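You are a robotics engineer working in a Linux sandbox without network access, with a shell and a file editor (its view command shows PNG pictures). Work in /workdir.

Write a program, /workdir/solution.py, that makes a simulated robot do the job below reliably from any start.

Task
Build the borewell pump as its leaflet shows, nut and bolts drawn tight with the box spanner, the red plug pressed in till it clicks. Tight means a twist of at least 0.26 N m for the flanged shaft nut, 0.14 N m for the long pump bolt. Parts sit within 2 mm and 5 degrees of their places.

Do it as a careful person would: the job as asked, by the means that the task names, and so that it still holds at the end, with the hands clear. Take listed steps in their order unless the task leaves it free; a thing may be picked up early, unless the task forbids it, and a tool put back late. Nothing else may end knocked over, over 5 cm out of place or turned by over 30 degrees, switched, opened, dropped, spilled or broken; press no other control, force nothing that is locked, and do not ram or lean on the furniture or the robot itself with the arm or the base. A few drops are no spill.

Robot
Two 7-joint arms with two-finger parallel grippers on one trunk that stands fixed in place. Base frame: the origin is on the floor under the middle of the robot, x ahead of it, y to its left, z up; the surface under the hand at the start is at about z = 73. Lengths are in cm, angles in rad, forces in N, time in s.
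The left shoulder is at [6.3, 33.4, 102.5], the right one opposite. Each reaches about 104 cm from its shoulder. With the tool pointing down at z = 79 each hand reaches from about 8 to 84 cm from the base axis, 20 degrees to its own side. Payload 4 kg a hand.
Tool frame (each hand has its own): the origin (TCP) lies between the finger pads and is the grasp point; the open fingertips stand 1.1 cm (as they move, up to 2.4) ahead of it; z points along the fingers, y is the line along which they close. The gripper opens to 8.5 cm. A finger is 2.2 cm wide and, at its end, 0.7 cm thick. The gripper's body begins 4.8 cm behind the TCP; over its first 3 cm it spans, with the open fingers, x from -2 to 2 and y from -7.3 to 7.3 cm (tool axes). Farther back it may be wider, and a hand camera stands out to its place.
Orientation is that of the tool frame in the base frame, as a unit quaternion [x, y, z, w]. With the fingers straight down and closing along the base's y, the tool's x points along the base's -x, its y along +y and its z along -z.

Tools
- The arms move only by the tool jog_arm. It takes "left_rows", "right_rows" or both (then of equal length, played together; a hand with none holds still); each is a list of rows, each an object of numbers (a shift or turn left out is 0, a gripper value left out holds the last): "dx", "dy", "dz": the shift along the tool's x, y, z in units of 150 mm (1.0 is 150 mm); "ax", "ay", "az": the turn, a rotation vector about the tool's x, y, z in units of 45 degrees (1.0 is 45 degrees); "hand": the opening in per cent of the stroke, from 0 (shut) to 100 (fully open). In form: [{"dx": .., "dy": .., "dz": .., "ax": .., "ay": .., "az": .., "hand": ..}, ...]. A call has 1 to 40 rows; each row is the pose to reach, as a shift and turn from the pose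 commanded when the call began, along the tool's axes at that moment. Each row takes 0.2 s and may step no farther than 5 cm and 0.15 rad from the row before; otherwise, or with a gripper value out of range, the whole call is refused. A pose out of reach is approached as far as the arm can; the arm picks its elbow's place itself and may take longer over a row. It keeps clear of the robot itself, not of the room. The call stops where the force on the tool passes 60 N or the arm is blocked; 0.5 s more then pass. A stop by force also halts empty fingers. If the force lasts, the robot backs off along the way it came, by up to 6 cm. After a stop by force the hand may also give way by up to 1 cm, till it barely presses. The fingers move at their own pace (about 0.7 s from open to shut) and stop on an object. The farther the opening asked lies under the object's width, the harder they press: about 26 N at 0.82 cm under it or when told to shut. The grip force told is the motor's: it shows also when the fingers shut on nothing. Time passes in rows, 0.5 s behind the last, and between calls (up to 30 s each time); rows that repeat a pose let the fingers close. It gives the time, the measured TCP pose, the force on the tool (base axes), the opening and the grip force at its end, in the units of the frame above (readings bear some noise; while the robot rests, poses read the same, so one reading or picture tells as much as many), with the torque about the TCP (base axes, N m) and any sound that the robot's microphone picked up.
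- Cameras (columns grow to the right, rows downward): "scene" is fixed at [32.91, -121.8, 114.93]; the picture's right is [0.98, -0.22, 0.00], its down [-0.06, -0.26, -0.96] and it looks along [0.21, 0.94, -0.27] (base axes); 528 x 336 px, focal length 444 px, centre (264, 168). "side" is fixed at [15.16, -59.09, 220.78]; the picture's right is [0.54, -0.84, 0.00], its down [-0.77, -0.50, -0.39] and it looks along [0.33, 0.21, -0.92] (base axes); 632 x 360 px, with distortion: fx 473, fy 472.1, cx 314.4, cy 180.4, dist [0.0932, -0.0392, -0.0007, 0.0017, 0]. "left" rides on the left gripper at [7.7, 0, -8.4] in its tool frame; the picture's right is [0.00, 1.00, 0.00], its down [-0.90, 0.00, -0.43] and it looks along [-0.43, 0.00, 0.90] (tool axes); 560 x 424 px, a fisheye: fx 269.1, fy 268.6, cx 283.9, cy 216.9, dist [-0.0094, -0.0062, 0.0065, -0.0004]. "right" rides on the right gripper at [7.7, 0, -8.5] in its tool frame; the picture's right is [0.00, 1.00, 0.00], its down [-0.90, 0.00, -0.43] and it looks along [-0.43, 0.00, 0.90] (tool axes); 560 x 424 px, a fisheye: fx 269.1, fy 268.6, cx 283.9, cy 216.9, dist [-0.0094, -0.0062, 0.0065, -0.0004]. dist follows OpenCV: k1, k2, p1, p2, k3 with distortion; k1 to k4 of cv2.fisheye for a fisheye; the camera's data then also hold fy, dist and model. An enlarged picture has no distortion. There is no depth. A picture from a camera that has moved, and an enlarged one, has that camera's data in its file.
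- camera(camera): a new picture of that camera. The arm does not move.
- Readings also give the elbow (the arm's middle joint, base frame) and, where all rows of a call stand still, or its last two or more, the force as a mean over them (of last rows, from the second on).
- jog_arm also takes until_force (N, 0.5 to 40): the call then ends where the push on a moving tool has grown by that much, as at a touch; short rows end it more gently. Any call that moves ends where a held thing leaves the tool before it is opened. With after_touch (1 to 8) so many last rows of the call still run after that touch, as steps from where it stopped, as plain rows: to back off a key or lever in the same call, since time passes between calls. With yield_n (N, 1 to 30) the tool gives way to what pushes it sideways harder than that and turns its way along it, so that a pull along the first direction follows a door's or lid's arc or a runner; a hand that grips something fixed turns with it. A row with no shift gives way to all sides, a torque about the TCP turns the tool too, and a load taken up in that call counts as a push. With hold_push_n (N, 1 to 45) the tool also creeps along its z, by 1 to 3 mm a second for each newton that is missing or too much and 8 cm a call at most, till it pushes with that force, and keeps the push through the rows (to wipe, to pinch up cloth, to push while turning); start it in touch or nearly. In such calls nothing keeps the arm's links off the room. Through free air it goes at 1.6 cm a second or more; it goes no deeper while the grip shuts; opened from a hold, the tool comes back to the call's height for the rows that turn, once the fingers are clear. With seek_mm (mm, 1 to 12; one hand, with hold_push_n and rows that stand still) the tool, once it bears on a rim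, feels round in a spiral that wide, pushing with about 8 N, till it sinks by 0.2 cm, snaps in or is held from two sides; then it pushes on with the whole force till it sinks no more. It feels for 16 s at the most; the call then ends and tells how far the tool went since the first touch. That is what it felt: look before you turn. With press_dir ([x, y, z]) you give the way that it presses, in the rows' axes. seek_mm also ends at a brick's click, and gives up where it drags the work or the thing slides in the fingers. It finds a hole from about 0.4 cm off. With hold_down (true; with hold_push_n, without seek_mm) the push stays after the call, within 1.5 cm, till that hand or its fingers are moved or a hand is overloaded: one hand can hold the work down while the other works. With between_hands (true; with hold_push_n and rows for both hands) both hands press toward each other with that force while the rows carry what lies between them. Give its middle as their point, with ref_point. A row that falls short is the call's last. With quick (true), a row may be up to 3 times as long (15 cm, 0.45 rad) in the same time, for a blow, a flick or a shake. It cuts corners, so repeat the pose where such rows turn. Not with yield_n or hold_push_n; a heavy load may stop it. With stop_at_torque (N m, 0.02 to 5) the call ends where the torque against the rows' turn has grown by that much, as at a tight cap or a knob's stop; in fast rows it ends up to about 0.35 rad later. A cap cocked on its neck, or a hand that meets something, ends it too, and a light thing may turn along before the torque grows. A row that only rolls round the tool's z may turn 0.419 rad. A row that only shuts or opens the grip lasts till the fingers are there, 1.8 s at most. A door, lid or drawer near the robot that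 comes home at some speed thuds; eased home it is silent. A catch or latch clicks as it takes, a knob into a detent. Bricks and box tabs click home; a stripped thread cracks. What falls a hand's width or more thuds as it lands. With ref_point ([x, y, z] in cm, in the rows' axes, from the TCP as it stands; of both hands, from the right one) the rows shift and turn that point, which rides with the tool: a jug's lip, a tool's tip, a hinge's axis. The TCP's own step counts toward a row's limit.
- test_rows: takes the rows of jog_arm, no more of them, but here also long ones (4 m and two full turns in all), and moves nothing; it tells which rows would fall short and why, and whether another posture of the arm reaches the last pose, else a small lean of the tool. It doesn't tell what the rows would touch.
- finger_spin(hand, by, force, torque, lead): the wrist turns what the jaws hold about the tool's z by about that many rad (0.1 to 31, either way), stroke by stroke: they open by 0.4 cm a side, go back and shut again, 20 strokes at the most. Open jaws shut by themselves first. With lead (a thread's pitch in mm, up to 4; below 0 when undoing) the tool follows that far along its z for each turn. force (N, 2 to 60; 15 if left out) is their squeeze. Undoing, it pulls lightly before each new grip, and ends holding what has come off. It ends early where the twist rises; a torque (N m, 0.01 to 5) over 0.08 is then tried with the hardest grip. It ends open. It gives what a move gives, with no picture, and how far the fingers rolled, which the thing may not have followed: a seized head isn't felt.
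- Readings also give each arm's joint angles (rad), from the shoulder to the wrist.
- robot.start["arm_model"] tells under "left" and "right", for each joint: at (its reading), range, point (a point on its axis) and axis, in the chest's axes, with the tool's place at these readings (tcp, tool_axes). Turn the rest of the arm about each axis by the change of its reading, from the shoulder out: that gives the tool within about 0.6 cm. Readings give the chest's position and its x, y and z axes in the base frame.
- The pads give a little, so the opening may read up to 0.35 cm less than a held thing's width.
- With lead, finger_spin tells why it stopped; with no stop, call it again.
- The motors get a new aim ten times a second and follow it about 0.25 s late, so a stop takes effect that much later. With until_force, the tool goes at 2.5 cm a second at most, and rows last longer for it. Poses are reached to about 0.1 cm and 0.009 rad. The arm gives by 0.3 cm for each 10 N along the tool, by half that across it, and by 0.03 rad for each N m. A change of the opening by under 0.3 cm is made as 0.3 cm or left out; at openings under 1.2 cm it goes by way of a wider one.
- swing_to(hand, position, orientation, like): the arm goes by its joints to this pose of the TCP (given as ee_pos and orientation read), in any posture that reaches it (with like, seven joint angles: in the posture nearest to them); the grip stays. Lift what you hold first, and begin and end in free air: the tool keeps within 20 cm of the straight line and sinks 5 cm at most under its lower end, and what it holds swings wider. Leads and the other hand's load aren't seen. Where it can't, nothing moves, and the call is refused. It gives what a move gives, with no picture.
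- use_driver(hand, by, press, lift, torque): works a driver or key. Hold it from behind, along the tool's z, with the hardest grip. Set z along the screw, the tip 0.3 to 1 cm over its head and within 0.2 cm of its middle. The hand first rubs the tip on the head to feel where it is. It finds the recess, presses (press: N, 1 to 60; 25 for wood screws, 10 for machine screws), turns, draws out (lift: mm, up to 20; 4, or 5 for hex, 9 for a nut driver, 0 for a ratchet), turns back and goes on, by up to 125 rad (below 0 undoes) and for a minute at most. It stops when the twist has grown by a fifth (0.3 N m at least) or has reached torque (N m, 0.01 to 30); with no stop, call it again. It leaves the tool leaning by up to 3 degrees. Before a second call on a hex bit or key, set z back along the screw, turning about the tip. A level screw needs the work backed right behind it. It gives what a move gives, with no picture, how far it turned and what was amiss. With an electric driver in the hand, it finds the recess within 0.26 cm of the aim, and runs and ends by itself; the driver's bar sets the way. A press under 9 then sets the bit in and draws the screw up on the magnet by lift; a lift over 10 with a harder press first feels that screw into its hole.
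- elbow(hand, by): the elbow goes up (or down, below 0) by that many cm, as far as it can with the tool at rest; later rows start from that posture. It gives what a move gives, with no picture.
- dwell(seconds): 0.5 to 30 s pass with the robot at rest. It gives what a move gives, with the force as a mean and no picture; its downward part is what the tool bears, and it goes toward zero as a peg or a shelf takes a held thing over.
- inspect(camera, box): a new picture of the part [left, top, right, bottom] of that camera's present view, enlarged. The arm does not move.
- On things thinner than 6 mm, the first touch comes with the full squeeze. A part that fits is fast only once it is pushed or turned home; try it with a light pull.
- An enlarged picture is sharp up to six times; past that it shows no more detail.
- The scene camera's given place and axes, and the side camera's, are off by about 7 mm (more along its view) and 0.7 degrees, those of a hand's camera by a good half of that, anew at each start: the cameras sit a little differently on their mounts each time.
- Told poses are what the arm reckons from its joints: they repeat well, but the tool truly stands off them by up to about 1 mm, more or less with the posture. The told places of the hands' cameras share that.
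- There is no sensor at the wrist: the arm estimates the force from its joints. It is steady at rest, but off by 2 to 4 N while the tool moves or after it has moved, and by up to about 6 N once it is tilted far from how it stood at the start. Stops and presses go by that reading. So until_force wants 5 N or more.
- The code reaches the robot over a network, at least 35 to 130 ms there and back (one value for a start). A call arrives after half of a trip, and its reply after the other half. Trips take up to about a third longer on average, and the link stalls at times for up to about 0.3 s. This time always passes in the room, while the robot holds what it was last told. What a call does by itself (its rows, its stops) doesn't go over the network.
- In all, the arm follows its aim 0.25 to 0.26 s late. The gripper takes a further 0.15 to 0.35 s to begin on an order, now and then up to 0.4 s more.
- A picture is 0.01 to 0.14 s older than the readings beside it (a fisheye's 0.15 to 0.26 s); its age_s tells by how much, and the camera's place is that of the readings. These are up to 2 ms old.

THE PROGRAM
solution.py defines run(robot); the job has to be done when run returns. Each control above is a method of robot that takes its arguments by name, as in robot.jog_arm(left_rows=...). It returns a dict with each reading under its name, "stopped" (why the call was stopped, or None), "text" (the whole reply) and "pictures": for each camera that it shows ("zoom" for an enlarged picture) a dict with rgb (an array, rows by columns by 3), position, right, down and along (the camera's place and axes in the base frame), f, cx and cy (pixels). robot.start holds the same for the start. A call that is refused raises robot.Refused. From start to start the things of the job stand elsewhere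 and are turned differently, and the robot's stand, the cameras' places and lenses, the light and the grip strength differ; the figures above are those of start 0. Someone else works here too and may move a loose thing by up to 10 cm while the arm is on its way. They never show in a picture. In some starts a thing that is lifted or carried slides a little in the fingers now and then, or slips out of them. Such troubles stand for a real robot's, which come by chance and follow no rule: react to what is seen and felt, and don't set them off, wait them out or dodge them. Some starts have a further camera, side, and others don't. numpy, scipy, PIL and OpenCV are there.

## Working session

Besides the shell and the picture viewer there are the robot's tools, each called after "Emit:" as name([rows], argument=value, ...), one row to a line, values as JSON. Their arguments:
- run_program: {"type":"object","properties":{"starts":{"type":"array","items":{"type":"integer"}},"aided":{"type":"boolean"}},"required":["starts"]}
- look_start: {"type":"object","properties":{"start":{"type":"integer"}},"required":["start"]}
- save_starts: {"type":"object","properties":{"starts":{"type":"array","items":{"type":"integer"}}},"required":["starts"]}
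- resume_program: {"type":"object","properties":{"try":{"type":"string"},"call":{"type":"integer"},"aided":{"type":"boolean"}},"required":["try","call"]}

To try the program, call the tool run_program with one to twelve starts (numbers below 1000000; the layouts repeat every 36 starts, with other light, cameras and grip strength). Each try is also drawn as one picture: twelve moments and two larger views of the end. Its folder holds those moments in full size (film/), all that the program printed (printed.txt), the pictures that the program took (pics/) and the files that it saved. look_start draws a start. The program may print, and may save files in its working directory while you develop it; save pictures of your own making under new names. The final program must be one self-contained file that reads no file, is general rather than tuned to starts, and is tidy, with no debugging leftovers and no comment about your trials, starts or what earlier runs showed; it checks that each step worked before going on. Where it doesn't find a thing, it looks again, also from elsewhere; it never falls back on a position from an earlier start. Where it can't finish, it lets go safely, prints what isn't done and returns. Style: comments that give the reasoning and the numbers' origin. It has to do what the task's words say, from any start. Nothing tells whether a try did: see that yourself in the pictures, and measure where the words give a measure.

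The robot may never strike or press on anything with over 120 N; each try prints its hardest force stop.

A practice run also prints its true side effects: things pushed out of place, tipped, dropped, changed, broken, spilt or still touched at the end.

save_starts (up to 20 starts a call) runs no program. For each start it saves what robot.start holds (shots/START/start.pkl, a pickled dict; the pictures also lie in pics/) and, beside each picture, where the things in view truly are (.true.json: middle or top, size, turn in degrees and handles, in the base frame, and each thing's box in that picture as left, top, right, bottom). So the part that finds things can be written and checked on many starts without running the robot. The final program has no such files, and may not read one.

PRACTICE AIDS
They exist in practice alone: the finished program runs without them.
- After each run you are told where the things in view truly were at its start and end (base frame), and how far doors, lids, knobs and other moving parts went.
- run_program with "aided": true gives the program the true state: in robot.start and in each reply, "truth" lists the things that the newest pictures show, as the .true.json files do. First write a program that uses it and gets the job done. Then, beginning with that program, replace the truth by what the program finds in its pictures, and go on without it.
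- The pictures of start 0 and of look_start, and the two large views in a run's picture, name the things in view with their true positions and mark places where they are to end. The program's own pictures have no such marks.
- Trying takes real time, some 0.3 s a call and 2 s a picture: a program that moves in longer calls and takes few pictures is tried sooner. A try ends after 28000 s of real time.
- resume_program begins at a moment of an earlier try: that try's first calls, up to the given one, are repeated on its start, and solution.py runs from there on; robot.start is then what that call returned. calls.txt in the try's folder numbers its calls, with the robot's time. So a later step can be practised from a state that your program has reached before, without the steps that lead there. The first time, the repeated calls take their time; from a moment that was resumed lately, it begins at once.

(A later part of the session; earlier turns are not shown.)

View /workdir/v/a.png

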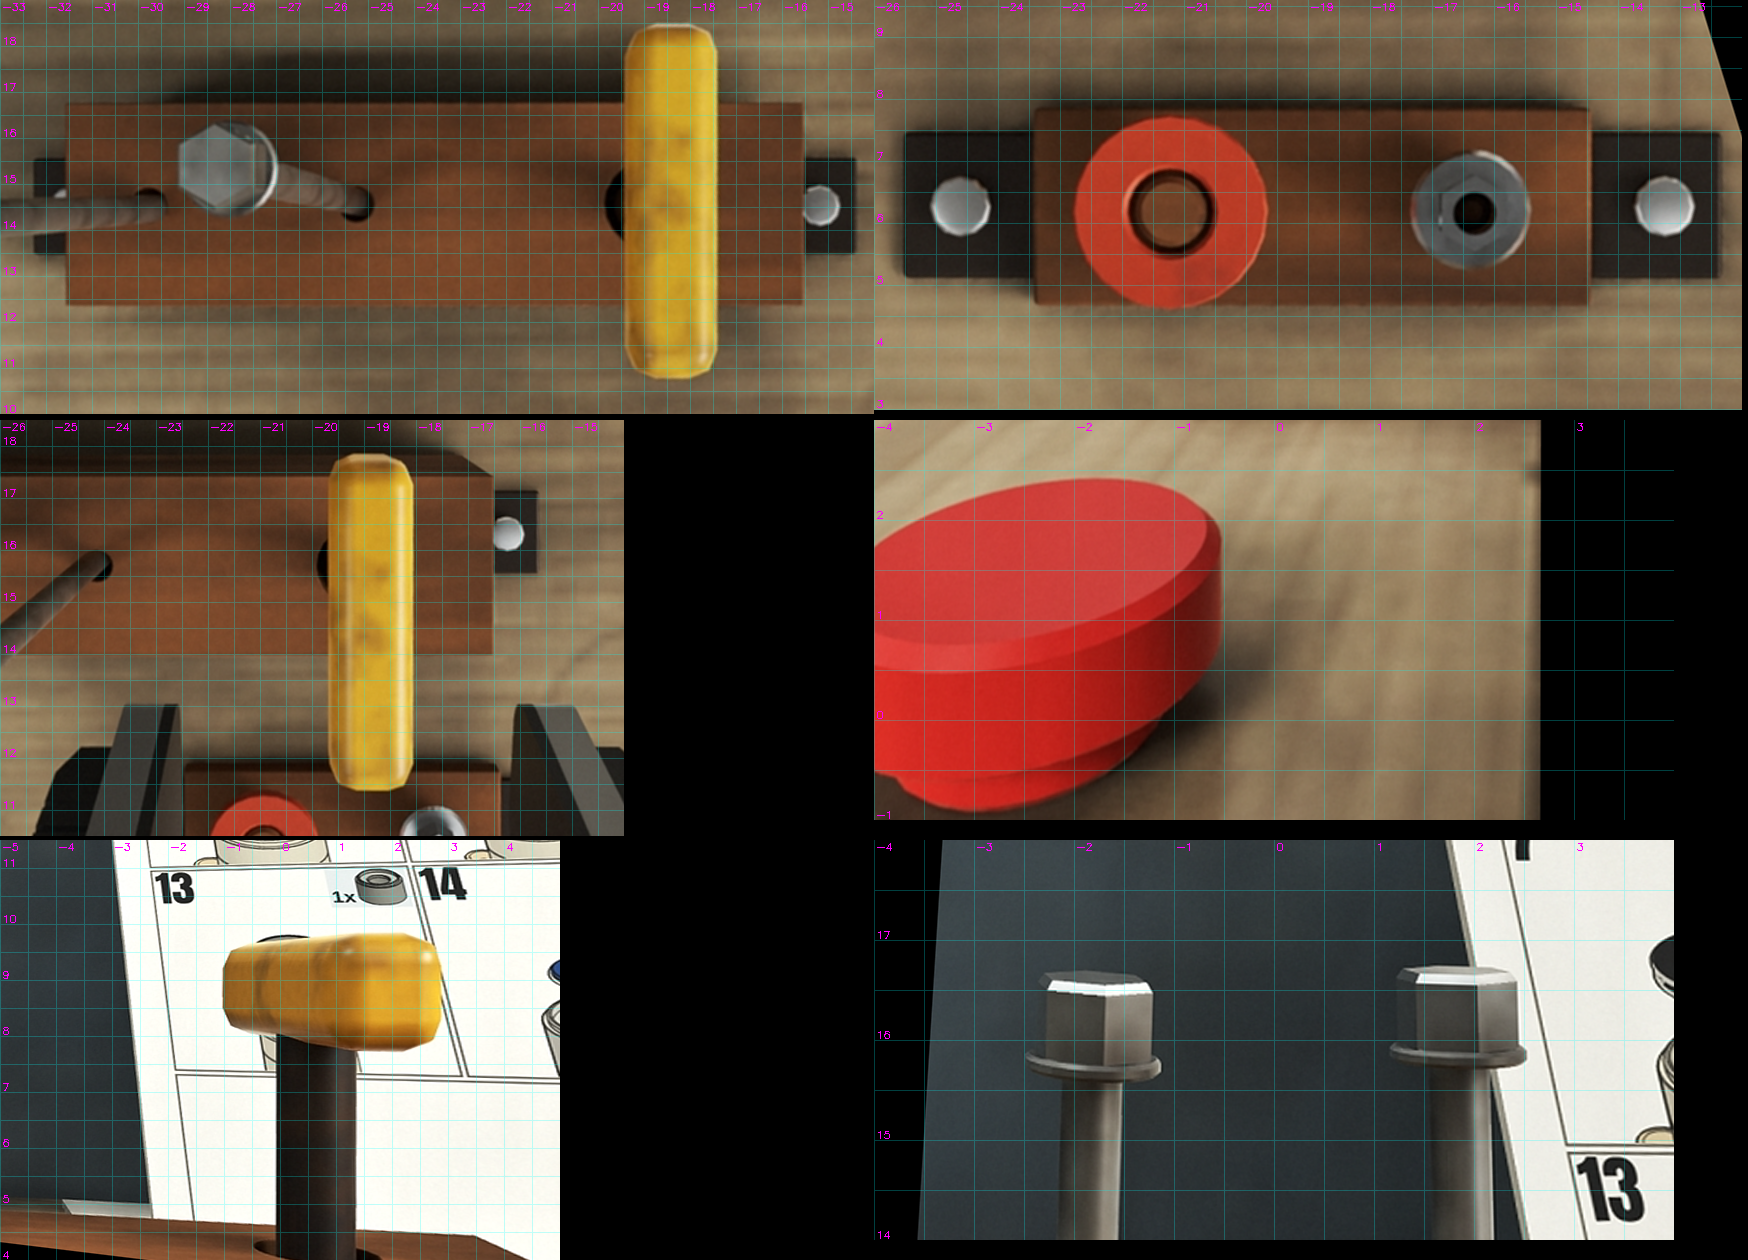

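```bash
cd /workdir && ls && ls runs shots && cat src/a_head.py src/b_vision.py
```

```text
arm.py
dev.py
ex1.py
fix3.npy
lib0.py
m1.py
m2.py
pics
rect.py
runs
sheet.py
shots
solution.py
src
start0
v
runs:
002_start3
003_start3
004_start3
005_start3
006_start3
007_start3

shots:
0
1
10
11
2
3
4
5
6
7
8
9
"""Builds the borewell pump of the leaflet."""
import math

import cv2
import numpy as np
from scipy.optimize import least_squares
from scipy.spatial.transform import Rotation

UP = np.array([0.0, 0.0, 1.0])
DEG = math.pi / 180


class Trouble(Exception):
    """A step cannot be done; the text says why."""


# ---------------------------------------------------------------- poses

def spin(vector):
    return Rotation.from_rotvec(vector).as_matrix()


def about_z(angle):
    return spin(UP * angle)


def wrap(angle, period=2 * math.pi):
    return (angle + period / 2) % period - period / 2


def unit(v):
    return v / (np.linalg.norm(v, axis=-1, keepdims=True) + 1e-12)


def level(heading):
    return np.array([math.cos(heading), math.sin(heading), 0.0])


def swing_onto(a, b):
    """The least turn that takes the unit vector a to b."""
    axis = np.cross(a, b)
    if np.linalg.norm(axis) < 1e-9:
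        axis = np.cross(a, [0.6, 0.8, 0.0])
    return spin(unit(axis) * math.atan2(np.linalg.norm(np.cross(a, b)), a @ b))


class Pose:
    """A place p and axes R (columns). a @ b chains poses; a(points) maps points out of a."""

    def __init__(self, p, R=None):
        self.p = np.array(p, float)
        self.R = np.eye(3) if R is None else np.array(R, float)

    def __matmul__(self, other):
        return Pose(self.p + self.R @ other.p, self.R @ other.R)

    def __call__(self, points):
        return np.asarray(points, float) @ self.R.T + self.p

    def inv(self):
        return Pose(-self.R.T @ self.p, self.R.T)

    def moved(self, shift):
        return Pose(self.p + shift, self.R)

    def turned(self, R, pivot):
        return Pose(pivot + R @ (self.p - pivot), R @ self.R)

    @property
    def yaw(self):
        return math.atan2(self.R[1, 0], self.R[0, 0])

    @property
    def tilt(self):
        return math.acos(np.clip(self.R[2, 2], -1, 1))


def hand_axes(heading, lean):
    """Tool axes with the camera's side toward `heading` and the fingers leaning that way."""
    out = level(heading)
    x = out * math.cos(lean) + UP * math.sin(lean)
    z = out * math.sin(lean) - UP * math.cos(lean)
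    return np.column_stack([x, np.cross(z, x), z])


def fingertip(opening):
    """How far the fingertips stand ahead of the TCP: they swing on links 5.7 cm long, from
    1.1 cm when open to 2.4 cm when shut."""
    return math.sqrt(5.715 ** 2 - (min(opening, 8.5) / 2 - 0.56) ** 2) - 3.26


# ---------------------------------------------------------------- fitting shapes to pictures

class Shape:
    """The edges of a thing in its own frame, and the solids that hide them from a camera."""

    def __init__(self, gap=0.12):
        self.gap = gap
        # Per edge point: its place, the edge's direction, and a place just off the surface.
        self.pts, self.tan, self.off = np.zeros((3, 0, 3))
        self.solids, self.boxes, self.walls = [], [], []

    def add(self, pts, tan, out):
        self.pts, self.tan = np.vstack([self.pts, pts]), np.vstack([self.tan, tan])
        self.off = np.vstack([self.off, pts + 0.035 * out])
        return self

    def ring(self, r, z, at=(0, 0), out=(1, 1)):
        a = np.linspace(0, 2 * math.pi, int(np.clip(6.3 * r / self.gap, 20, 90)), endpoint=False)
        radial = np.c_[np.cos(a), np.sin(a), 0 * a]
        return self.add(np.r_[at, z] + r * radial, np.cross(UP, radial), out[0] * radial + out[1] * UP)

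    def line(self, a, b, out):
        n = int(np.clip(np.linalg.norm(np.subtract(b, a)) / self.gap, 4, 30))
        pts = a + np.outer(np.arange(1, n + 1) / (n + 1), np.subtract(b, a))
        return self.add(pts, np.tile(unit(np.subtract(b, a)), (n, 1)), np.array(out))

    def loop(self, corners, out=(1, 1)):
        """A level polygon, its corners given counter-clockwise."""
        for a, b in zip(corners, np.roll(corners, -1, axis=0)):
            self.line(a, b, out[0] * np.cross(unit(b - a), UP) + out[1] * UP)
        return self

    def hexagon(self, flats, z, at=(0, 0), phase=0.0, out=(1, 1)):
        return self.loop(hex_corners(flats, z, at, phase), out)

    def solid(self, profile, at=(0, 0)):
        """A turned body from its (radius, height) outline, rastered at 0.1 mm."""
        outline = np.array([corner[:2] for corner in profile], float)
        low = outline[:, 1].min() - 0.01
        cells = np.round((outline - [0, low]) * 100).astype(np.int32)
        grid = np.zeros((cells[:, 1].max() + 2, cells[:, 0].max() + 2), np.uint8)
        self.solids.append((cv2.fillPoly(grid, [cells], 1) > 0, low, at))
        return self

    def turned(self, profile, at=(0, 0)):
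        """A turned body, outlined counter-clockwise. Each corner gives a ring (bar those with a
        third entry, which hardly show), and each outer wall a silhouette."""
        outline = np.array([corner[:2] for corner in profile], float)
        sides = unit(outline - np.roll(outline, 1, axis=0))
        for i, (r, z) in enumerate(outline):
            run = sides[i] + sides[(i + 1) % len(sides)]
            if r > 0 and len(profile[i]) == 2:
                self.ring(r, z, at, (run[1], -run[0]))
            if r == outline[i - 1, 0] > 0 and z - outline[i - 1, 1] > 0.45:
                self.walls.append((r, outline[i - 1, 1], z, at))
        return self.solid(profile, at)

    def block(self, low, high):
        """A box, by the edges of its top."""
        (x0, y0, _), (x1, y1, z) = low, high
        self.boxes.append((np.array(low), np.array(high)))
        return self.loop(np.array([(x0, y0, z), (x1, y0, z), (x1, y1, z), (x0, y1, z)]))

    def edges(self, eye):
        """The edge points and their directions that can be seen from `eye` (own frame)."""
        pts, tan, off = [self.pts], [self.tan], [self.off]
        for r, z0, z1, at in self.walls:
            out = eye[:2] - at
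            if np.linalg.norm(out) > 1.5 * r:
                z = np.linspace(z0, z1, int(np.clip((z1 - z0) / self.gap, 4, 60)))[1:-1]
                for side in (-1, 1):
                    radial = level(math.atan2(out[1], out[0]) + side * math.acos(r / np.linalg.norm(out)))
                    pts.append(np.r_[at, 0] + r * radial + np.outer(z, UP))
                    tan.append(np.tile(UP, (len(z), 1)))
                    off.append(pts[-1] + 0.035 * radial)
        seen = ~self.hides(np.vstack(off), eye)
        return np.vstack(pts)[seen], np.vstack(tan)[seen]

    def hides(self, pts, eye):
        steps = np.r_[np.arange(0.05, 2.5, 0.07), np.arange(2.5, 15, 0.25)].astype(np.float32)
        x, y, z = (pts.T.astype(np.float32)[..., None]
                   + unit(eye - pts).T.astype(np.float32)[..., None] * steps)
        hidden = np.zeros(len(pts), bool)
        for grid, low, at in self.solids:
            col = np.minimum(np.hypot(x - at[0], y - at[1]) * 100 + 0.5, grid.shape[1] - 1)
            row = np.clip((z - low) * 100 + 0.5, 0, grid.shape[0] - 1)
            hidden |= grid[row.astype(np.int32), col.astype(np.int32)].any(1)
        for low, high in self.boxes:
            hidden |= crosses_box(pts, eye, low, high)
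        return hidden


def hex_corners(flats, z, at=(0, 0), phase=0.0):
    a = phase + np.arange(6) * math.pi / 3
    r = flats / math.sqrt(3)
    return np.c_[at[0] + r * np.cos(a), at[1] + r * np.sin(a), z + 0 * a]


def crosses_box(pts, eye, low, high):
    d = eye - pts
    d = np.where(np.abs(d) < 1e-9, 1e-9, d)
    a, b = (low - pts) / d, (high - pts) / d
    return np.maximum(np.minimum(a, b).max(1), 0) < np.minimum(np.maximum(a, b).min(1), 1)


def gripper_boxes(opening):
    """Boxes in the tool frame round the pads, their links and the body, which block the view."""
    h, tip = opening / 2, fingertip(opening)
    boxes = [((-2, -7.5, -15), (2, 7.5, -4.7))]
    for half, y0, y1, z0, z1 in ((1.17, h - 0.05, h + 1.4, tip - 3.9, tip + 0.07),
                                 (2.0, min(h, 0.5 * h + 0.3), h + 3.4, -4.8, tip - 3.7)):
        boxes += [((-half, y0, z0), (half, y1, z1)), ((-half, -y1, z0), (half, -y0, z1))]
    return np.array(boxes, float)


# A hand camera's told pose in its tool frame (right, down and along as columns).
CAMERA = Pose([7.7, 0.0, -8.43], hand_axes(0, 0) @ hand_axes(0, 0) @ np.array(
    [[0, -0.9026, -0.4305], [1, 0, 0], [0, -0.4305, 0.9026]]))


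class View:
    """One picture of a hand camera. `fix` is how the camera truly sits against its told pose."""

    def __init__(self, picture, fix=None, tool=None, opening=8.5):
        self.rgb = np.asarray(picture['rgb'])
        axes = np.column_stack([picture['right'], picture['down'], picture['along']])
        self.told = Pose(picture['position'], Rotation.from_matrix(axes).as_matrix())
        self.cam = self.told if fix is None else self.told @ fix
        self.f = np.array([picture['f'], picture.get('fy', picture['f'])], float)
        # The told centre counts from the corner of the first pixel, arrays from its middle.
        self.centre = np.array([picture['cx'], picture['cy']], float) - 0.5
        self.dist = picture['dist'] if picture.get('model') == 'fisheye' else None
        self.tool, self.opening = tool, opening
        self.size = np.array(self.rgb.shape[1::-1])
        self.soft = {}

    def project(self, pts, cam=None):
        x = (cam or self.cam).inv()(pts)
        if self.dist is None:
            return x[..., :2] / np.maximum(x[..., 2:], 0.1) * self.f + self.centre
        r = np.hypot(x[..., 0], x[..., 1]) + 1e-9
        t = np.arctan2(r, x[..., 2])
        t = t * (1 + sum(k * t ** (2 * i + 2) for i, k in enumerate(self.dist)))
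        return x[..., :2] * (t / r)[..., None] * self.f + self.centre

    def scale(self, point):
        """Pixels per cm at a point."""
        d = self.cam.inv()(point)
        return self.f[0] / max(d[2] if self.dist is None else np.linalg.norm(d), 1.0)

    def shows(self, pts):
        uv = self.project(pts)
        seen = ((uv > 4) & (uv < self.size - 5)).all(1)
        if self.tool is not None:
            back = self.tool.inv()
            for low, high in gripper_boxes(self.opening):
                seen &= ~crosses_box(back(pts), back(self.cam.p), low, high)
        return seen

    def smooth(self, blur):
        if blur not in self.soft:
            self.soft[blur] = cv2.GaussianBlur(self.rgb.astype(np.float32), (0, 0), blur) + DARK
        return self.soft[blur]

    def edge_points(self, shape, pose):
        pts, tan = shape.edges(pose.inv()(self.cam.p))
        seen = self.shows(pose(pts))
        return pts[seen], tan[seen]

    def normals(self, pose, pts, tan):
        uv = self.project(pose(pts))
        along = unit(self.project(pose(pts + 0.01 * tan)) - uv)
        return uv, np.c_[-along[:, 1], along[:, 0]]

    def contrast(self, uv, normal, offsets, blur):
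        """The colour step across each model edge at the given offsets from it, as a share of
        the brightness there, so that an edge counts the same in dim and in bright light."""
        along = np.c_[normal[:, 1], -normal[:, 0]]
        sides = []
        for side in (-0.6 * blur, 0.6 * blur):
            at = uv[:, None] + normal[:, None] * (offsets + side)[:, None]
            sides.append(sum(cv2.remap(self.smooth(blur), np.float32(at + along[:, None] * slide * blur),
                                       None, cv2.INTER_LINEAR, borderMode=cv2.BORDER_REPLICATE)
                             for slide in (-1.5, 0, 1.5)))
        return np.linalg.norm((sides[1] - sides[0]) / sides[0].mean(1, keepdims=True), axis=2)

    def match(self, uv, normal, reach, blur):
        """For each model edge point the offset to the likeliest picture edge, and its weight."""
        step = max(0.5, reach / 10)
        offsets = np.arange(-round(reach / step) - 1, round(reach / step) + 2) * step
        c = self.contrast(uv, normal, offsets, blur)
        a, b, d = c[:, :-2], c[:, 1:-1], c[:, 2:]
        firm = b ** 2 / (b ** 2 + FAINT ** 2)
        merit = ((b >= a) & (b > d)) * firm * b ** 0.3 * np.exp(-(offsets[1:-1] / reach) ** 2 * 1.5)
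        pick = np.arange(len(uv)), merit.argmax(1)
        between = 0.5 * (a - d)[pick] / np.minimum((a - 2 * b + d)[pick], -1e-9)
        return offsets[1:-1][pick[1]] + np.clip(between, -0.5, 0.5) * step, firm[pick] * (merit[pick] > 0)


DARK = 25  # Grey levels added before colours are compared by ratio, to drown the grain of dark areas.
FAINT = 0.035  # A relative colour step of this size is as likely grain or wood as a part's edge.


def shift_search(view, shape, pose, span):
    """Slides the shape's outline over the picture by up to `span` cm; gives the best level-with-
    the-picture shift and its score."""
    pts, tan = view.edge_points(shape, pose)
    if len(pts) < 15:
        return pose, 0.0
    keep = np.linspace(0, len(pts) - 1, min(len(pts), 260)).astype(int)
    uv, normal = view.normals(pose, pts[keep], tan[keep])
    middle = pose(pts.mean(0))
    step = max(1.0, 0.035 * view.scale(middle), span * view.scale(middle) / 30)
    blur = round(max(1.0, 0.8 * step), 1)
    if ('edges', blur) not in view.soft:
        img = np.log(view.smooth(blur))
        gx, gy = (cv2.Sobel(img, cv2.CV_32F, *d) * (0.15 * blur) for d in ((1, 0), (0, 1)))
        xx, xy, yy = (gx * gx).sum(2), (gx * gy).sum(2), (gy * gy).sum(2)
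        maps = []
        for a in np.arange(8) * math.pi / 8:
            c, s = math.cos(a), math.sin(a)
            across = np.maximum(c * c * xx + 2 * c * s * xy + s * s * yy, 0)
            # Only edges that run the model's way count, and a strong one counts little more.
            size = np.sqrt(across)
            maps.append(size / (size + 3 * FAINT) * (across / (xx + yy + 1e-9)) ** 2)
        view.soft['edges', blur] = np.pad(np.array(maps), ((0, 0), (1, 1), (1, 1)))
    maps = view.soft['edges', blur]
    n = int(span * view.scale(middle) / step) + 1
    grid = np.stack(np.meshgrid(*[np.arange(-n, n + 1) * step] * 2), -1).reshape(-1, 2)
    at = np.clip(np.rint(uv[:, None] + grid + 1).astype(np.int32), 0, view.size + 1)
    way = np.rint(np.arctan2(normal[:, 1], normal[:, 0]) * 8 / math.pi).astype(int) % 8
    score = maps[way[:, None], at[..., 1], at[..., 0]].mean(0)
    return middle, grid[score.argmax()], score.max()


class Fit:
    """A fitted pose. `score` is the share of the model's visible edges found within a pixel or so."""

    def __init__(self, pose, score=0.0, count=0):
        self.pose, self.score, self.count = pose, score, count


def refine(views, shape, pose, spread, start=0.12):
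    """Draws the shape's edges onto those of the pictures by weighted Gauss-Newton steps.
    `spread` is how far the pose may be off, per shift (cm) and turn (rad) along the base axes;
    0 holds that one fast. `start` is the distance in cm from which edges are first drawn in."""
    spread = np.array(spread, float)
    total = np.zeros(6)
    for stage, reach_cm in enumerate((start, start * 0.6, 0.045, 0.03, 0.02, 0.02)):
        if stage % 2 == 0:
            seen = [view.edge_points(shape, pose) for view in views]
        rows, misses, weights, gates = [], [], [], []
        for view, (pts, tan) in zip(views, seen):
            if len(pts) < 6:
                continue
            world = pose(pts)
            reach = max(1.6, reach_cm * view.scale(world.mean(0)))
            uv, normal = view.normals(pose, pts, tan)
            miss, weight = view.match(uv, normal, reach, max(1.0, round(reach / 2.5) / 2))
            slope = np.stack([((view.project(world + 0.01 * e) - uv) * normal).sum(1) * 100
                              for e in np.eye(3)], 1)
            rows.append(np.c_[slope, np.cross(world - pose.p, slope)])
            misses.append(miss)
            weights.append(weight)
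            gates.append(np.full(len(pts), reach / 2.5))
        if not rows:
            return Fit(pose)
        J, miss, weight, gate = np.vstack(rows) * spread, *map(np.concatenate, (misses, weights, gates))
        step = np.zeros(6)
        for _ in range(4):
            # Neighbouring points err together, so about ten count as one reading.
            w = weight / (1 + ((miss - J @ step) / gate) ** 2) / gate ** 2 / 10
            step = np.linalg.solve(J.T @ (J * w[:, None]) + np.eye(6), J.T @ (w * miss) - total)
        total += step
        pose = Pose(pose.p + step[:3] * spread[:3], spin(step[3:] * spread[3:]) @ pose.R)
    left = miss - J @ step
    return Fit(pose, float((weight * np.exp(-(left / (1.6 * gate)) ** 2)).mean()), len(miss))


def locate(view, shape, guesses, span, spread, keep=2):
    """The best fit near any of the guessed poses, each searched `span` cm around."""
    free = np.array(spread[:3]) >= 0.5 * max(spread[:3])
    found = []
    for pose in guesses:
        best = shift_search(view, shape, pose, span)
        if len(best) == 3:
            middle, pixels, score = best
            slope = np.stack([(view.project(middle + 0.01 * e) - view.project(middle)) * 100
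                              for e in np.eye(3)], 1) * free
            found.append((score, pose.moved(np.linalg.pinv(slope) @ pixels)))
    found.sort(key=lambda pair: -pair[0])
    fits = [refine([view], shape, pose, spread, 0.08) for _, pose in found[:keep]]
    return max(fits, key=lambda fit: fit.score, default=Fit(guesses[0]))
```

```bash
cd /workdir && cat dev.py arm.py lib0.py && cat src/c_shapes.py && cat m1.py
```

```text
import pickle, glob, json, sys, os, time
import numpy as np, cv2
np.set_printoptions(precision=3,suppress=True,linewidth=160)
for f in sorted(glob.glob('/workdir/src/*.py')): exec(compile(open(f).read(),f,'exec'))
def L(f): return pickle.load(open(f+'.pkl','rb'))
def overlay(view,shape,pose,gain=1.0,up=1,col=(0,255,0),im=None):
    if im is None:
        im=(255*(view.rgb/255.)**(1/gain)).astype(np.uint8)
        im=cv2.resize(im,None,fx=up,fy=up,interpolation=cv2.INTER_CUBIC)
    pts,_=view.edge_points(shape,pose)
    for u,v in (view.project(pose(pts))+0.5)*up-0.5:
        cv2.circle(im,(int(round(u*8)),int(round(v*8))),7,col,-1,cv2.LINE_AA,3)
    return im
def tile(ims,cols,out):
    h=max(i.shape[0] for i in ims); w=max(i.shape[1] for i in ims); R=(len(ims)+cols-1)//cols
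    S=np.zeros((h*R,w*cols,3),np.uint8)
    for k,i in enumerate(ims): S[(k//cols)*h:(k//cols)*h+i.shape[0],(k%cols)*w:(k%cols)*w+i.shape[1]]=i
    cv2.imwrite(out,S[...,::-1])
def label(im,t): cv2.putText(im,t,(4,14),0,0.5,(255,255,0),1,cv2.LINE_AA); return im
def P6(x): return Pose(x[:3],spin(x[3:]))
def bundle(pics,build,D,poses,pose_of,pose_sig,fix0=None,fix_sig=(.4,.4,.4,.007,.007,.007),dsig=0.15,fixed=(),tool_sig=(.03,.0005),reach=(0.12,0.08,0.05,0.03,0.02,0.02),tools=None,verbose=True):
    "dims D (dict), object poses (list), pose_of[view]; returns D,poses,fix,views"
    keys=[k for k in D if k not in fixed]; D=dict(D); D0=dict(D); fix=fix0 or Pose([0,0,0])
    nv=len(pics); err=[Pose([0,0,0]) for _ in pics]
    sig=np.r_[fix_sig,np.tile(pose_sig,len(poses)) if np.ndim(pose_sig)==1 else np.ravel(pose_sig),np.tile([tool_sig[0]]*3+[tool_sig[1]]*3,nv),[dsig]*len(keys)]
    tot=np.zeros(len(sig)); views=[View(p,None,*(tools[i] if tools else ())) for i,p in enumerate(pics)]
    def state(x):
        f=fix@P6(x[:6]); ps=[Pose(p.p+x[6+6*i:9+6*i],spin(x[9+6*i:12+6*i])@p.R) for i,p in enumerate(poses)]
        o=6+6*len(poses); es=[e@P6(x[o+6*i:o+6*i+6]) for i,e in enumerate(err)]
        d=dict(D); d.update({k:D[k]+x[o+6*nv+i] for i,k in enumerate(keys)})
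        return f,ps,es,d
    for rc in reach:
        s=build(D); obs=[]
        for i,v in enumerate(views):
            v.cam=v.told@fix@err[i]; pose=poses[pose_of[i]]
            idx=np.nonzero(~s.hides(s.off,pose.inv()(v.cam.p))&v.shows(pose(s.pts)))[0]
            R=max(1.6,rc*v.scale(pose(s.pts[idx].mean(0))))
            uv,n=v.normals(pose,s.pts[idx],s.tan[idx]); m,w=v.match(uv,n,R,max(1.0,round(R/2.5)/2))
            obs.append((idx,uv+n*m[:,None],n,w,R/2.5))
        def res(x,dims=False):
            f,ps,es,d=state(x); pts=build(d).pts if dims else s.pts
            if len(pts)!=len(s.pts): return None
            return np.concatenate([((v.project(ps[pose_of[i]](pts[o[0]]),v.told@f@es[i])-o[1])*o[2]).sum(1) for i,(v,o) in enumerate(zip(views,obs))])
        r0=res(tot*0); Jm=np.zeros((len(r0),len(sig)))
        for j in range(len(sig)):
            if sig[j]>0:
                for e in (1e-5,-1e-5):
                    x=np.zeros(len(sig)); x[j]=e; r=res(x,j>=len(sig)-len(keys))
                    if r is not None: Jm[:,j]=(r-r0)/e*sig[j]; break
        W=np.concatenate([o[3] for o in obs]); G=np.concatenate([np.full(len(o[3]),o[4]) for o in obs]); st=np.zeros(len(sig))
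        for _ in range(5):
            w=W/(1+((r0+Jm@st)/G)**2)/G**2/10
            H=Jm.T@(Jm*w[:,None])+np.eye(len(sig))
            st=np.linalg.solve(H,-Jm.T@(w*r0)-tot)
        tot+=st; fix,poses,err,D=state(st*sig); left=r0+Jm@st
    sd=np.sqrt(np.diag(np.linalg.inv(H)))*sig
    for i,v in enumerate(views): v.cam=v.told@fix@err[i]
    if verbose:
        print('score %.2f'%(W*np.exp(-(left/1.6/G)**2)).mean(),'fix',fix.p,Rotation.from_matrix(fix.R).as_rotvec()/DEG,'sd',sd[:3],sd[3:6]/DEG)
        print({k:round(D[k],3) for k in D}); print('  sd',{k:round(sd[len(sig)-len(keys)+i],3) for i,k in enumerate(keys) if sd[len(sig)-len(keys)+i]>0.015})
    return D,poses,fix,views,err
np.set_printoptions(legacy='1.25')
def rect(view,O,U,V,ur,vr,s=100,gain=1.0,step=0.5):
    u=np.arange(ur[0],ur[1],1/s); v=np.arange(vr[1],vr[0],-1/s)
    P=np.array(O,float)+u[None,:,None]*np.array(U,float)+v[:,None,None]*np.array(V,float)
    im=cv2.remap(view.rgb,view.project(P).astype(np.float32),None,cv2.INTER_CUBIC)
    if gain!=1: im=(255*(im/255.)**(1/gain)).astype(np.uint8)
    o=im.copy()
    for g in np.arange(np.ceil(ur[0]/step)*step,ur[1],step):
        x=int(round((g-ur[0])*s)); cv2.line(o,(x,0),(x,len(v)),(0,255,255),1)
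    for g in np.arange(np.ceil(vr[0]/step)*step,vr[1],step):
        y=int(round((vr[1]-g)*s)); cv2.line(o,(0,y),(len(u),y),(0,255,255),1)
    im=cv2.addWeighted(im,0.75,o,0.25,0)
    for g in np.arange(np.ceil(ur[0]/step/2)*step*2,ur[1],step*2): cv2.putText(im,'%g'%g,(int((g-ur[0])*s)+2,10),0,0.35,(255,0,255),1)
    for g in np.arange(np.ceil(vr[0]/step/2)*step*2,vr[1],step*2): cv2.putText(im,'%g'%g,(2,int((vr[1]-g)*s)-2),0,0.35,(255,0,255),1)
    return im
def ray(view,uv):
    x=(np.array(uv,float)-view.centre)/view.f
    return unit(view.cam.R@np.r_[x,1])
def tri(*obs):
    A=0;b=0
    for v,uv in obs:
        d=ray(v,uv); M=np.eye(3)-np.outer(d,d); A=A+M; b=b+M@v.cam.p
    return np.linalg.solve(A,b)
def onz(v,uv,z):
    d=ray(v,uv); return v.cam.p+d*(z-v.cam.p[2])/d[2]
import numpy as np, pickle
from scipy.spatial.transform import Rotation as Rot
class Arm:
    def __init__(s,start,h):
        m=start['arm_model'][h]; c=np.array(start['chest position']); A=np.array(start['chest axes']).T
        s.q0=np.array(m['at']); s.rng=np.array(m['range'])
        s.pt=np.array(m['point'])@A.T+c; s.ax=np.array(m['axis'])@A.T; s.ax/=np.linalg.norm(s.ax,axis=1)[:,None]
        s.tcp=A@np.array(m['tcp'])+c; s.R=A@np.array(m['tool_axes']).T
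    def fk(s,q):
        R=np.eye(3); t=np.zeros(3); P=[];Z=[]
        for i in range(7):
            p=R@s.pt[i]+t; z=R@s.ax[i]; P.append(p); Z.append(z)
            Q=Rot.from_rotvec(z*(q[i]-s.q0[i])).as_matrix()
            R=Q@R; t=Q@(t-p)+p
        return R@s.tcp+t,R@s.R,np.array(P),np.array(Z)
    def ik(s,p,R,q,it=100):
        q=np.array(q,float)
        for k in range(it):
            p0,R0,P,Z=s.fk(q)
            e=np.r_[(p-p0)/30,Rot.from_matrix(R@R0.T).as_rotvec()]
            if np.linalg.norm(e)<2e-4: break
            J=np.vstack([np.cross(Z,p0-P).T/30,Z.T])
            free=np.ones(7,bool)
            for _ in range(3):
                Jf=J*free
                d=Jf.T@np.linalg.solve(Jf@Jf.T+1e-3*np.eye(6),e)
                bad=((q+d<s.rng[:,0])&(d<0))|((q+d>s.rng[:,1])&(d>0))
                bad&=(np.minimum(q-s.rng[:,0],s.rng[:,1]-q)<1e-6)
                if not bad.any(): break
                free&=~bad
            d*=min(1,0.3/np.abs(d).max())
            q=np.clip(q+d,s.rng[:,0],s.rng[:,1])
        return q,np.linalg.norm(e)
if __name__=='__main__':
    np.set_printoptions(precision=3,suppress=True,linewidth=150)
    for k in range(12):
        st=pickle.load(open(f'shots/{k}/start.pkl','rb'))
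        print(k,st['left_ee_pos'],st['left_joint angles'],st['right_ee_pos'],st['right_joint angles'],st['chest position'],list(st['pictures']))
        for h in ('left','right'):
            p=st['pictures'][h]; R=Rot.from_quat(st[h+'_orientation']).as_matrix()
            print('    ',h,R.T@(p['position']-st[h+'_ee_pos']),R.T@p['along'],R.T@p['right'],p['f'],p['fy'],p['cx'],p['cy'],p['rgb'].shape,p.get('model'))
    a=Arm(st,'right'); p,R,P,Z=a.fk(np.zeros(7)); print(p,R,P,Z)
    a=Arm(st,'left'); p,R,P,Z=a.fk(np.zeros(7)); print(p,R,P,Z)
import numpy as np, cv2, pickle, math
from scipy.spatial.transform import Rotation as Rot
from PIL import Image
def Rdown(yaw=0.0):
    return Rot.from_euler('z',yaw).as_matrix()@np.diag([-1.,1.,-1.])
class Bot:
    def __init__(s,robot):
        s.r=robot; s.last=robot.start; s.n=0
        s.cmd={h:(np.array(robot.start[h+'_ee_pos']),Rot.from_quat(robot.start[h+'_orientation']).as_matrix()) for h in ('left','right')}
    def pose(s,h):
        return np.array(s.last[h+'_ee_pos']),Rot.from_quat(s.last[h+'_orientation']).as_matrix()
    def move(s,h,p,R=None,hand=None,step=4.0,**kw):
        p0,R0=s.pose(h)
        if R is None: R=R0
        d=R0.T@(np.array(p,float)-p0); w=Rot.from_matrix(R0.T@R).as_rotvec()
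        n=max(1,int(math.ceil(max(np.linalg.norm(d)/step,np.linalg.norm(w)/0.14))))
        rows=[]
        for i in range(1,n+1):
            f=i/n
            row=dict(zip(('dx','dy','dz','ax','ay','az'),[float(v) for v in list(d*f/15)+list(w*f/(np.pi/4))]))
            if hand is not None: row['hand']=hand
            rows.append(row)
        s.last=s.r.jog_arm(**{h+'_rows':rows},**kw)
        return s.last
    def save(s,name,pic):
        Image.fromarray(pic['rgb']).save(name+'.png'); pickle.dump(pic,open(name+'.pkl','wb'))
def project(pic,P):
    P=np.atleast_2d(np.array(P,float))-pic['position']
    x,y,z=P@pic['right'],P@pic['down'],P@pic['along']
    if pic.get('model')=='fisheye':
        r=np.hypot(x,y)+1e-12; th=np.arctan2(r,z); k=pic['dist']
        td=th*(1+k[0]*th**2+k[1]*th**4+k[2]*th**6+k[3]*th**8)
        return np.c_[pic['f']*td*x/r+pic['cx'],pic['fy']*td*y/r+pic['cy']]
    return np.c_[pic['f']*x/z+pic['cx'],pic.get('fy',pic['f'])*y/z+pic['cy']]
def zoom_at(b,cam,pic,P,half,name):
    u,v=project(pic,P)[0]
    r=b.r.inspect(camera=cam,box=[int(u-half),int(v-half),int(u+half),int(v+half)])
    z=r['pictures']['zoom']; print(name,r['text'],z['f'],z['cx'],z['cy'],z['rgb'].shape,z['along'])
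    b.save(name,z); return z
CAM=np.array([7.7,0,-8.5])
def cam_pose(C,R): return np.array(C,float)-R@CAM
def Rtilt(t,yaw=0.0): return Rdown(yaw)@Rot.from_euler('y',-t).as_matrix()
def hop(b,h,p,R,zs=98):
    p0,R0=b.pose(h)
    if p0[2]<zs-0.5: b.move(h,[p0[0],p0[1],zs])
    b.move(h,[p[0],p[1],max(zs,p[2])],R)
    r=b.move(h,p,R)
    e=np.array(r[h+'_ee_pos'])-p
    if np.linalg.norm(e)>0.2 or r['stopped']: print('OFF',p,e,r['stopped'])
def shot(b,h,P,half,name):
    pic=b.r.camera(camera=h)['pictures'][h]
    return zoom_at(b,h,pic,P,half,name)
def tip(w): return 1.1+5.715*(math.cos(math.asin((w/2-0.558)/5.715))-0.763)
def grip(b,h,pct,n=1):
    b.last=b.r.jog_arm(**{h+'_rows':[{'hand':pct}]*n}); return b.last
def shot(b,h,P,half,name):
    pic=b.r.camera(camera=h)['pictures'][h]
    u,v=project(pic,P)[0]
    u=min(max(u,half),560-half); v=min(max(v,half),424-half)
    r=b.r.inspect(camera=h,box=[int(u-half),int(v-half),int(u+half),int(v+half)])
    z=r['pictures']['zoom']; b.save(name,z); return z
def Q(R): return list(Rot.from_matrix(R).as_quat())
def RH(psi,t):
    c,s,C,S=math.cos(psi),math.sin(psi),math.cos(t),math.sin(t)
    return np.array([[C*c,s,S*c],[C*s,-c,S*s],[S,0,-C]])
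def swing(b,h,p,R,like=None):
    kw={} if like is None else {'like':[float(v) for v in like]}
    b.last=b.r.swing_to(hand=h,position=[float(v) for v in p],orientation=Q(R),**kw); return b.last
def J(b,h,msg=''):
    r=b.last; print(msg,r['time_s'],r[h+'_ee_pos'],r[h+'_joint angles'],r[h+'_elbow'],r['stopped'],r.get(h+" joints allow a turn about the tool's z of"))

# ---------------------------------------------------------------- the things
LUG = 3.95
def base_shape():
    s = Shape(0.2)
    s.block((-4.25, -6.1, 0), (4.25, 6.1, 0.6))
    for x in (-3.25, 3.25):
        for y in (-5.1, 5.1):
            s.hexagon(0.95, 0.95, (x, y))
    s.turned([(0, 0.6), (2.9, 0.6, 0), (2.9, 4.4), (2.65, 4.4), (2.65, 4.75, 0), (2.55, 4.85), (2.42, 4.85),
              (2.42, 3.9, 0), (0, 3.9)])
    for y in (-LUG, LUG):
        s.turned([(0.27, 2.0, 0), (0.9, 2.0, 0), (0.9, 3.6), (0.7, 3.6), (0.27, 3.1)], (0, y))
    s.solid([(0, 3.9), (0.6, 3.9), (0.6, 13.1), (0.3, 13.5), (0.28, 14.4), (0, 14.5)])
    s.hexagon(1.1, 13.1)
    s.ring(0.2, 14.5)
    s.ring(0.28, 14.35)
    return s
from dev import *
def build(d):
    g=type('D',(),d)
    s = Shape(0.2)
    s.block((-g.px, -g.py, 0), (g.px, g.py, g.pz))
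    s.loop(np.array([(-g.px,-g.py,g.p0),(g.px,-g.py,g.p0),(g.px,g.py,g.p0),(-g.px,g.py,g.p0)]),(1,0))
    for x in (-g.bx, g.bx):
        for y in (-g.by, g.by):
            s.hexagon(g.baf, g.bz, (x, y))
    s.turned([(0, 0.6), (2.9, 0.6, 0), (g.r0, g.z0), (g.r1, g.z0), (g.r1, g.z2), (g.r3, g.z3), (g.r4, g.z3),
              (g.r4, 3.9, 0), (0, 3.9)])
    for y in (-g.lug, g.lug):
        s.turned([(0.27, 2.0, 0), (g.lr, g.lz0,), (g.lr, g.lz), (g.lr2, g.lz), (g.lr3, g.lz3)], (0, y))
    s.solid([(0, 3.9), (0.55, 3.9), (0.55, g.sz), (0.27, g.sz+.4), (0.25, g.tz-.1), (0.15,g.tz),(0, g.tz)])
    s.hexagon(g.af, g.sz)
    c=hex_corners(g.af,5); [s.line(p,p+UP*7,unit(p*[1,1,0])) for p in c]
    s.ring(g.tr, g.tz)
    return s
D=dict(p0=0.0,px=4.59,py=6.59,pz=0.55,bx=3.5,by=5.5,baf=1.03,bz=1.0,r0=2.9,z0=4.5,r1=2.64,z1=4.5,z2=4.83,r3=2.53,z3=4.95,r4=2.4,lug=4.0,lr=.9,lz0=2.65,lz=4.1,lr2=.68,lr3=.25,lz3=3.6,sz=13.25,af=1.1,tz=14.65,tr=.2)
d='runs/007_start3/'
F=[d+'cal%d'%k for k in range(8)]+['runs/005_start3/'+n for n in ('base_side','base_side2','shaft_side','shaft_side2')]+['runs/004_start3/base_top']
pics=[L(f) for f in F]
# coarse: centre of plate in each view -> camera offset
s=build(D); A=[];b=[]
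for p in pics[:8]+pics[-1:]:
    v=View(p); fit=locate(v,s,[Pose([57,-30,73])],1.0,[1,1,0.45,0.002,0.002,0.01]); print(fit.pose.p,fit.score)
    A.append(np.c_[np.eye(3),-v.told.R][:2]); b.append(fit.pose.p[:2])
x=np.linalg.lstsq(np.vstack(A+[np.eye(6)[2:]*0.1]),np.concatenate(b+[[7.3,0,0,0]]),rcond=None)[0]; print(x)
D,poses,fix,views,err=bundle(pics[:8],build,D,[Pose([x[0],x[1],73])],[0]*8,[1,1,0,0,0,.01],Pose(x[3:]),fixed=('bx','by','lug'),reach=(.2,.1,.06,.04),tool_sig=(.05,.001))
D,poses,fix,views,err=bundle(pics,build,D,poses,[0]*len(pics),[1,1,0,0,0,.01],fix,fixed=('bx','by','lug'),reach=(.15,.1,.06,.04,.03,.02,.02),tool_sig=(.05,.001))
print(poses[0].p,poses[0].yaw/DEG)
for v,e in zip(views,err): print(v.told.R@e.p,v.told.R@Rotation.from_matrix(e.R).as_rotvec()/DEG)
s=build(D)
tile([overlay(views[i],s,poses[0],up=1.3) for i in (0,7,8,9)],2,'v/a.png')
pickle.dump((fix,),open('fix3.pkl','wb')) if 0 else np.save('fix3.npy',np.r_[fix.p,Rotation.from_matrix(fix.R).as_rotvec()])
```

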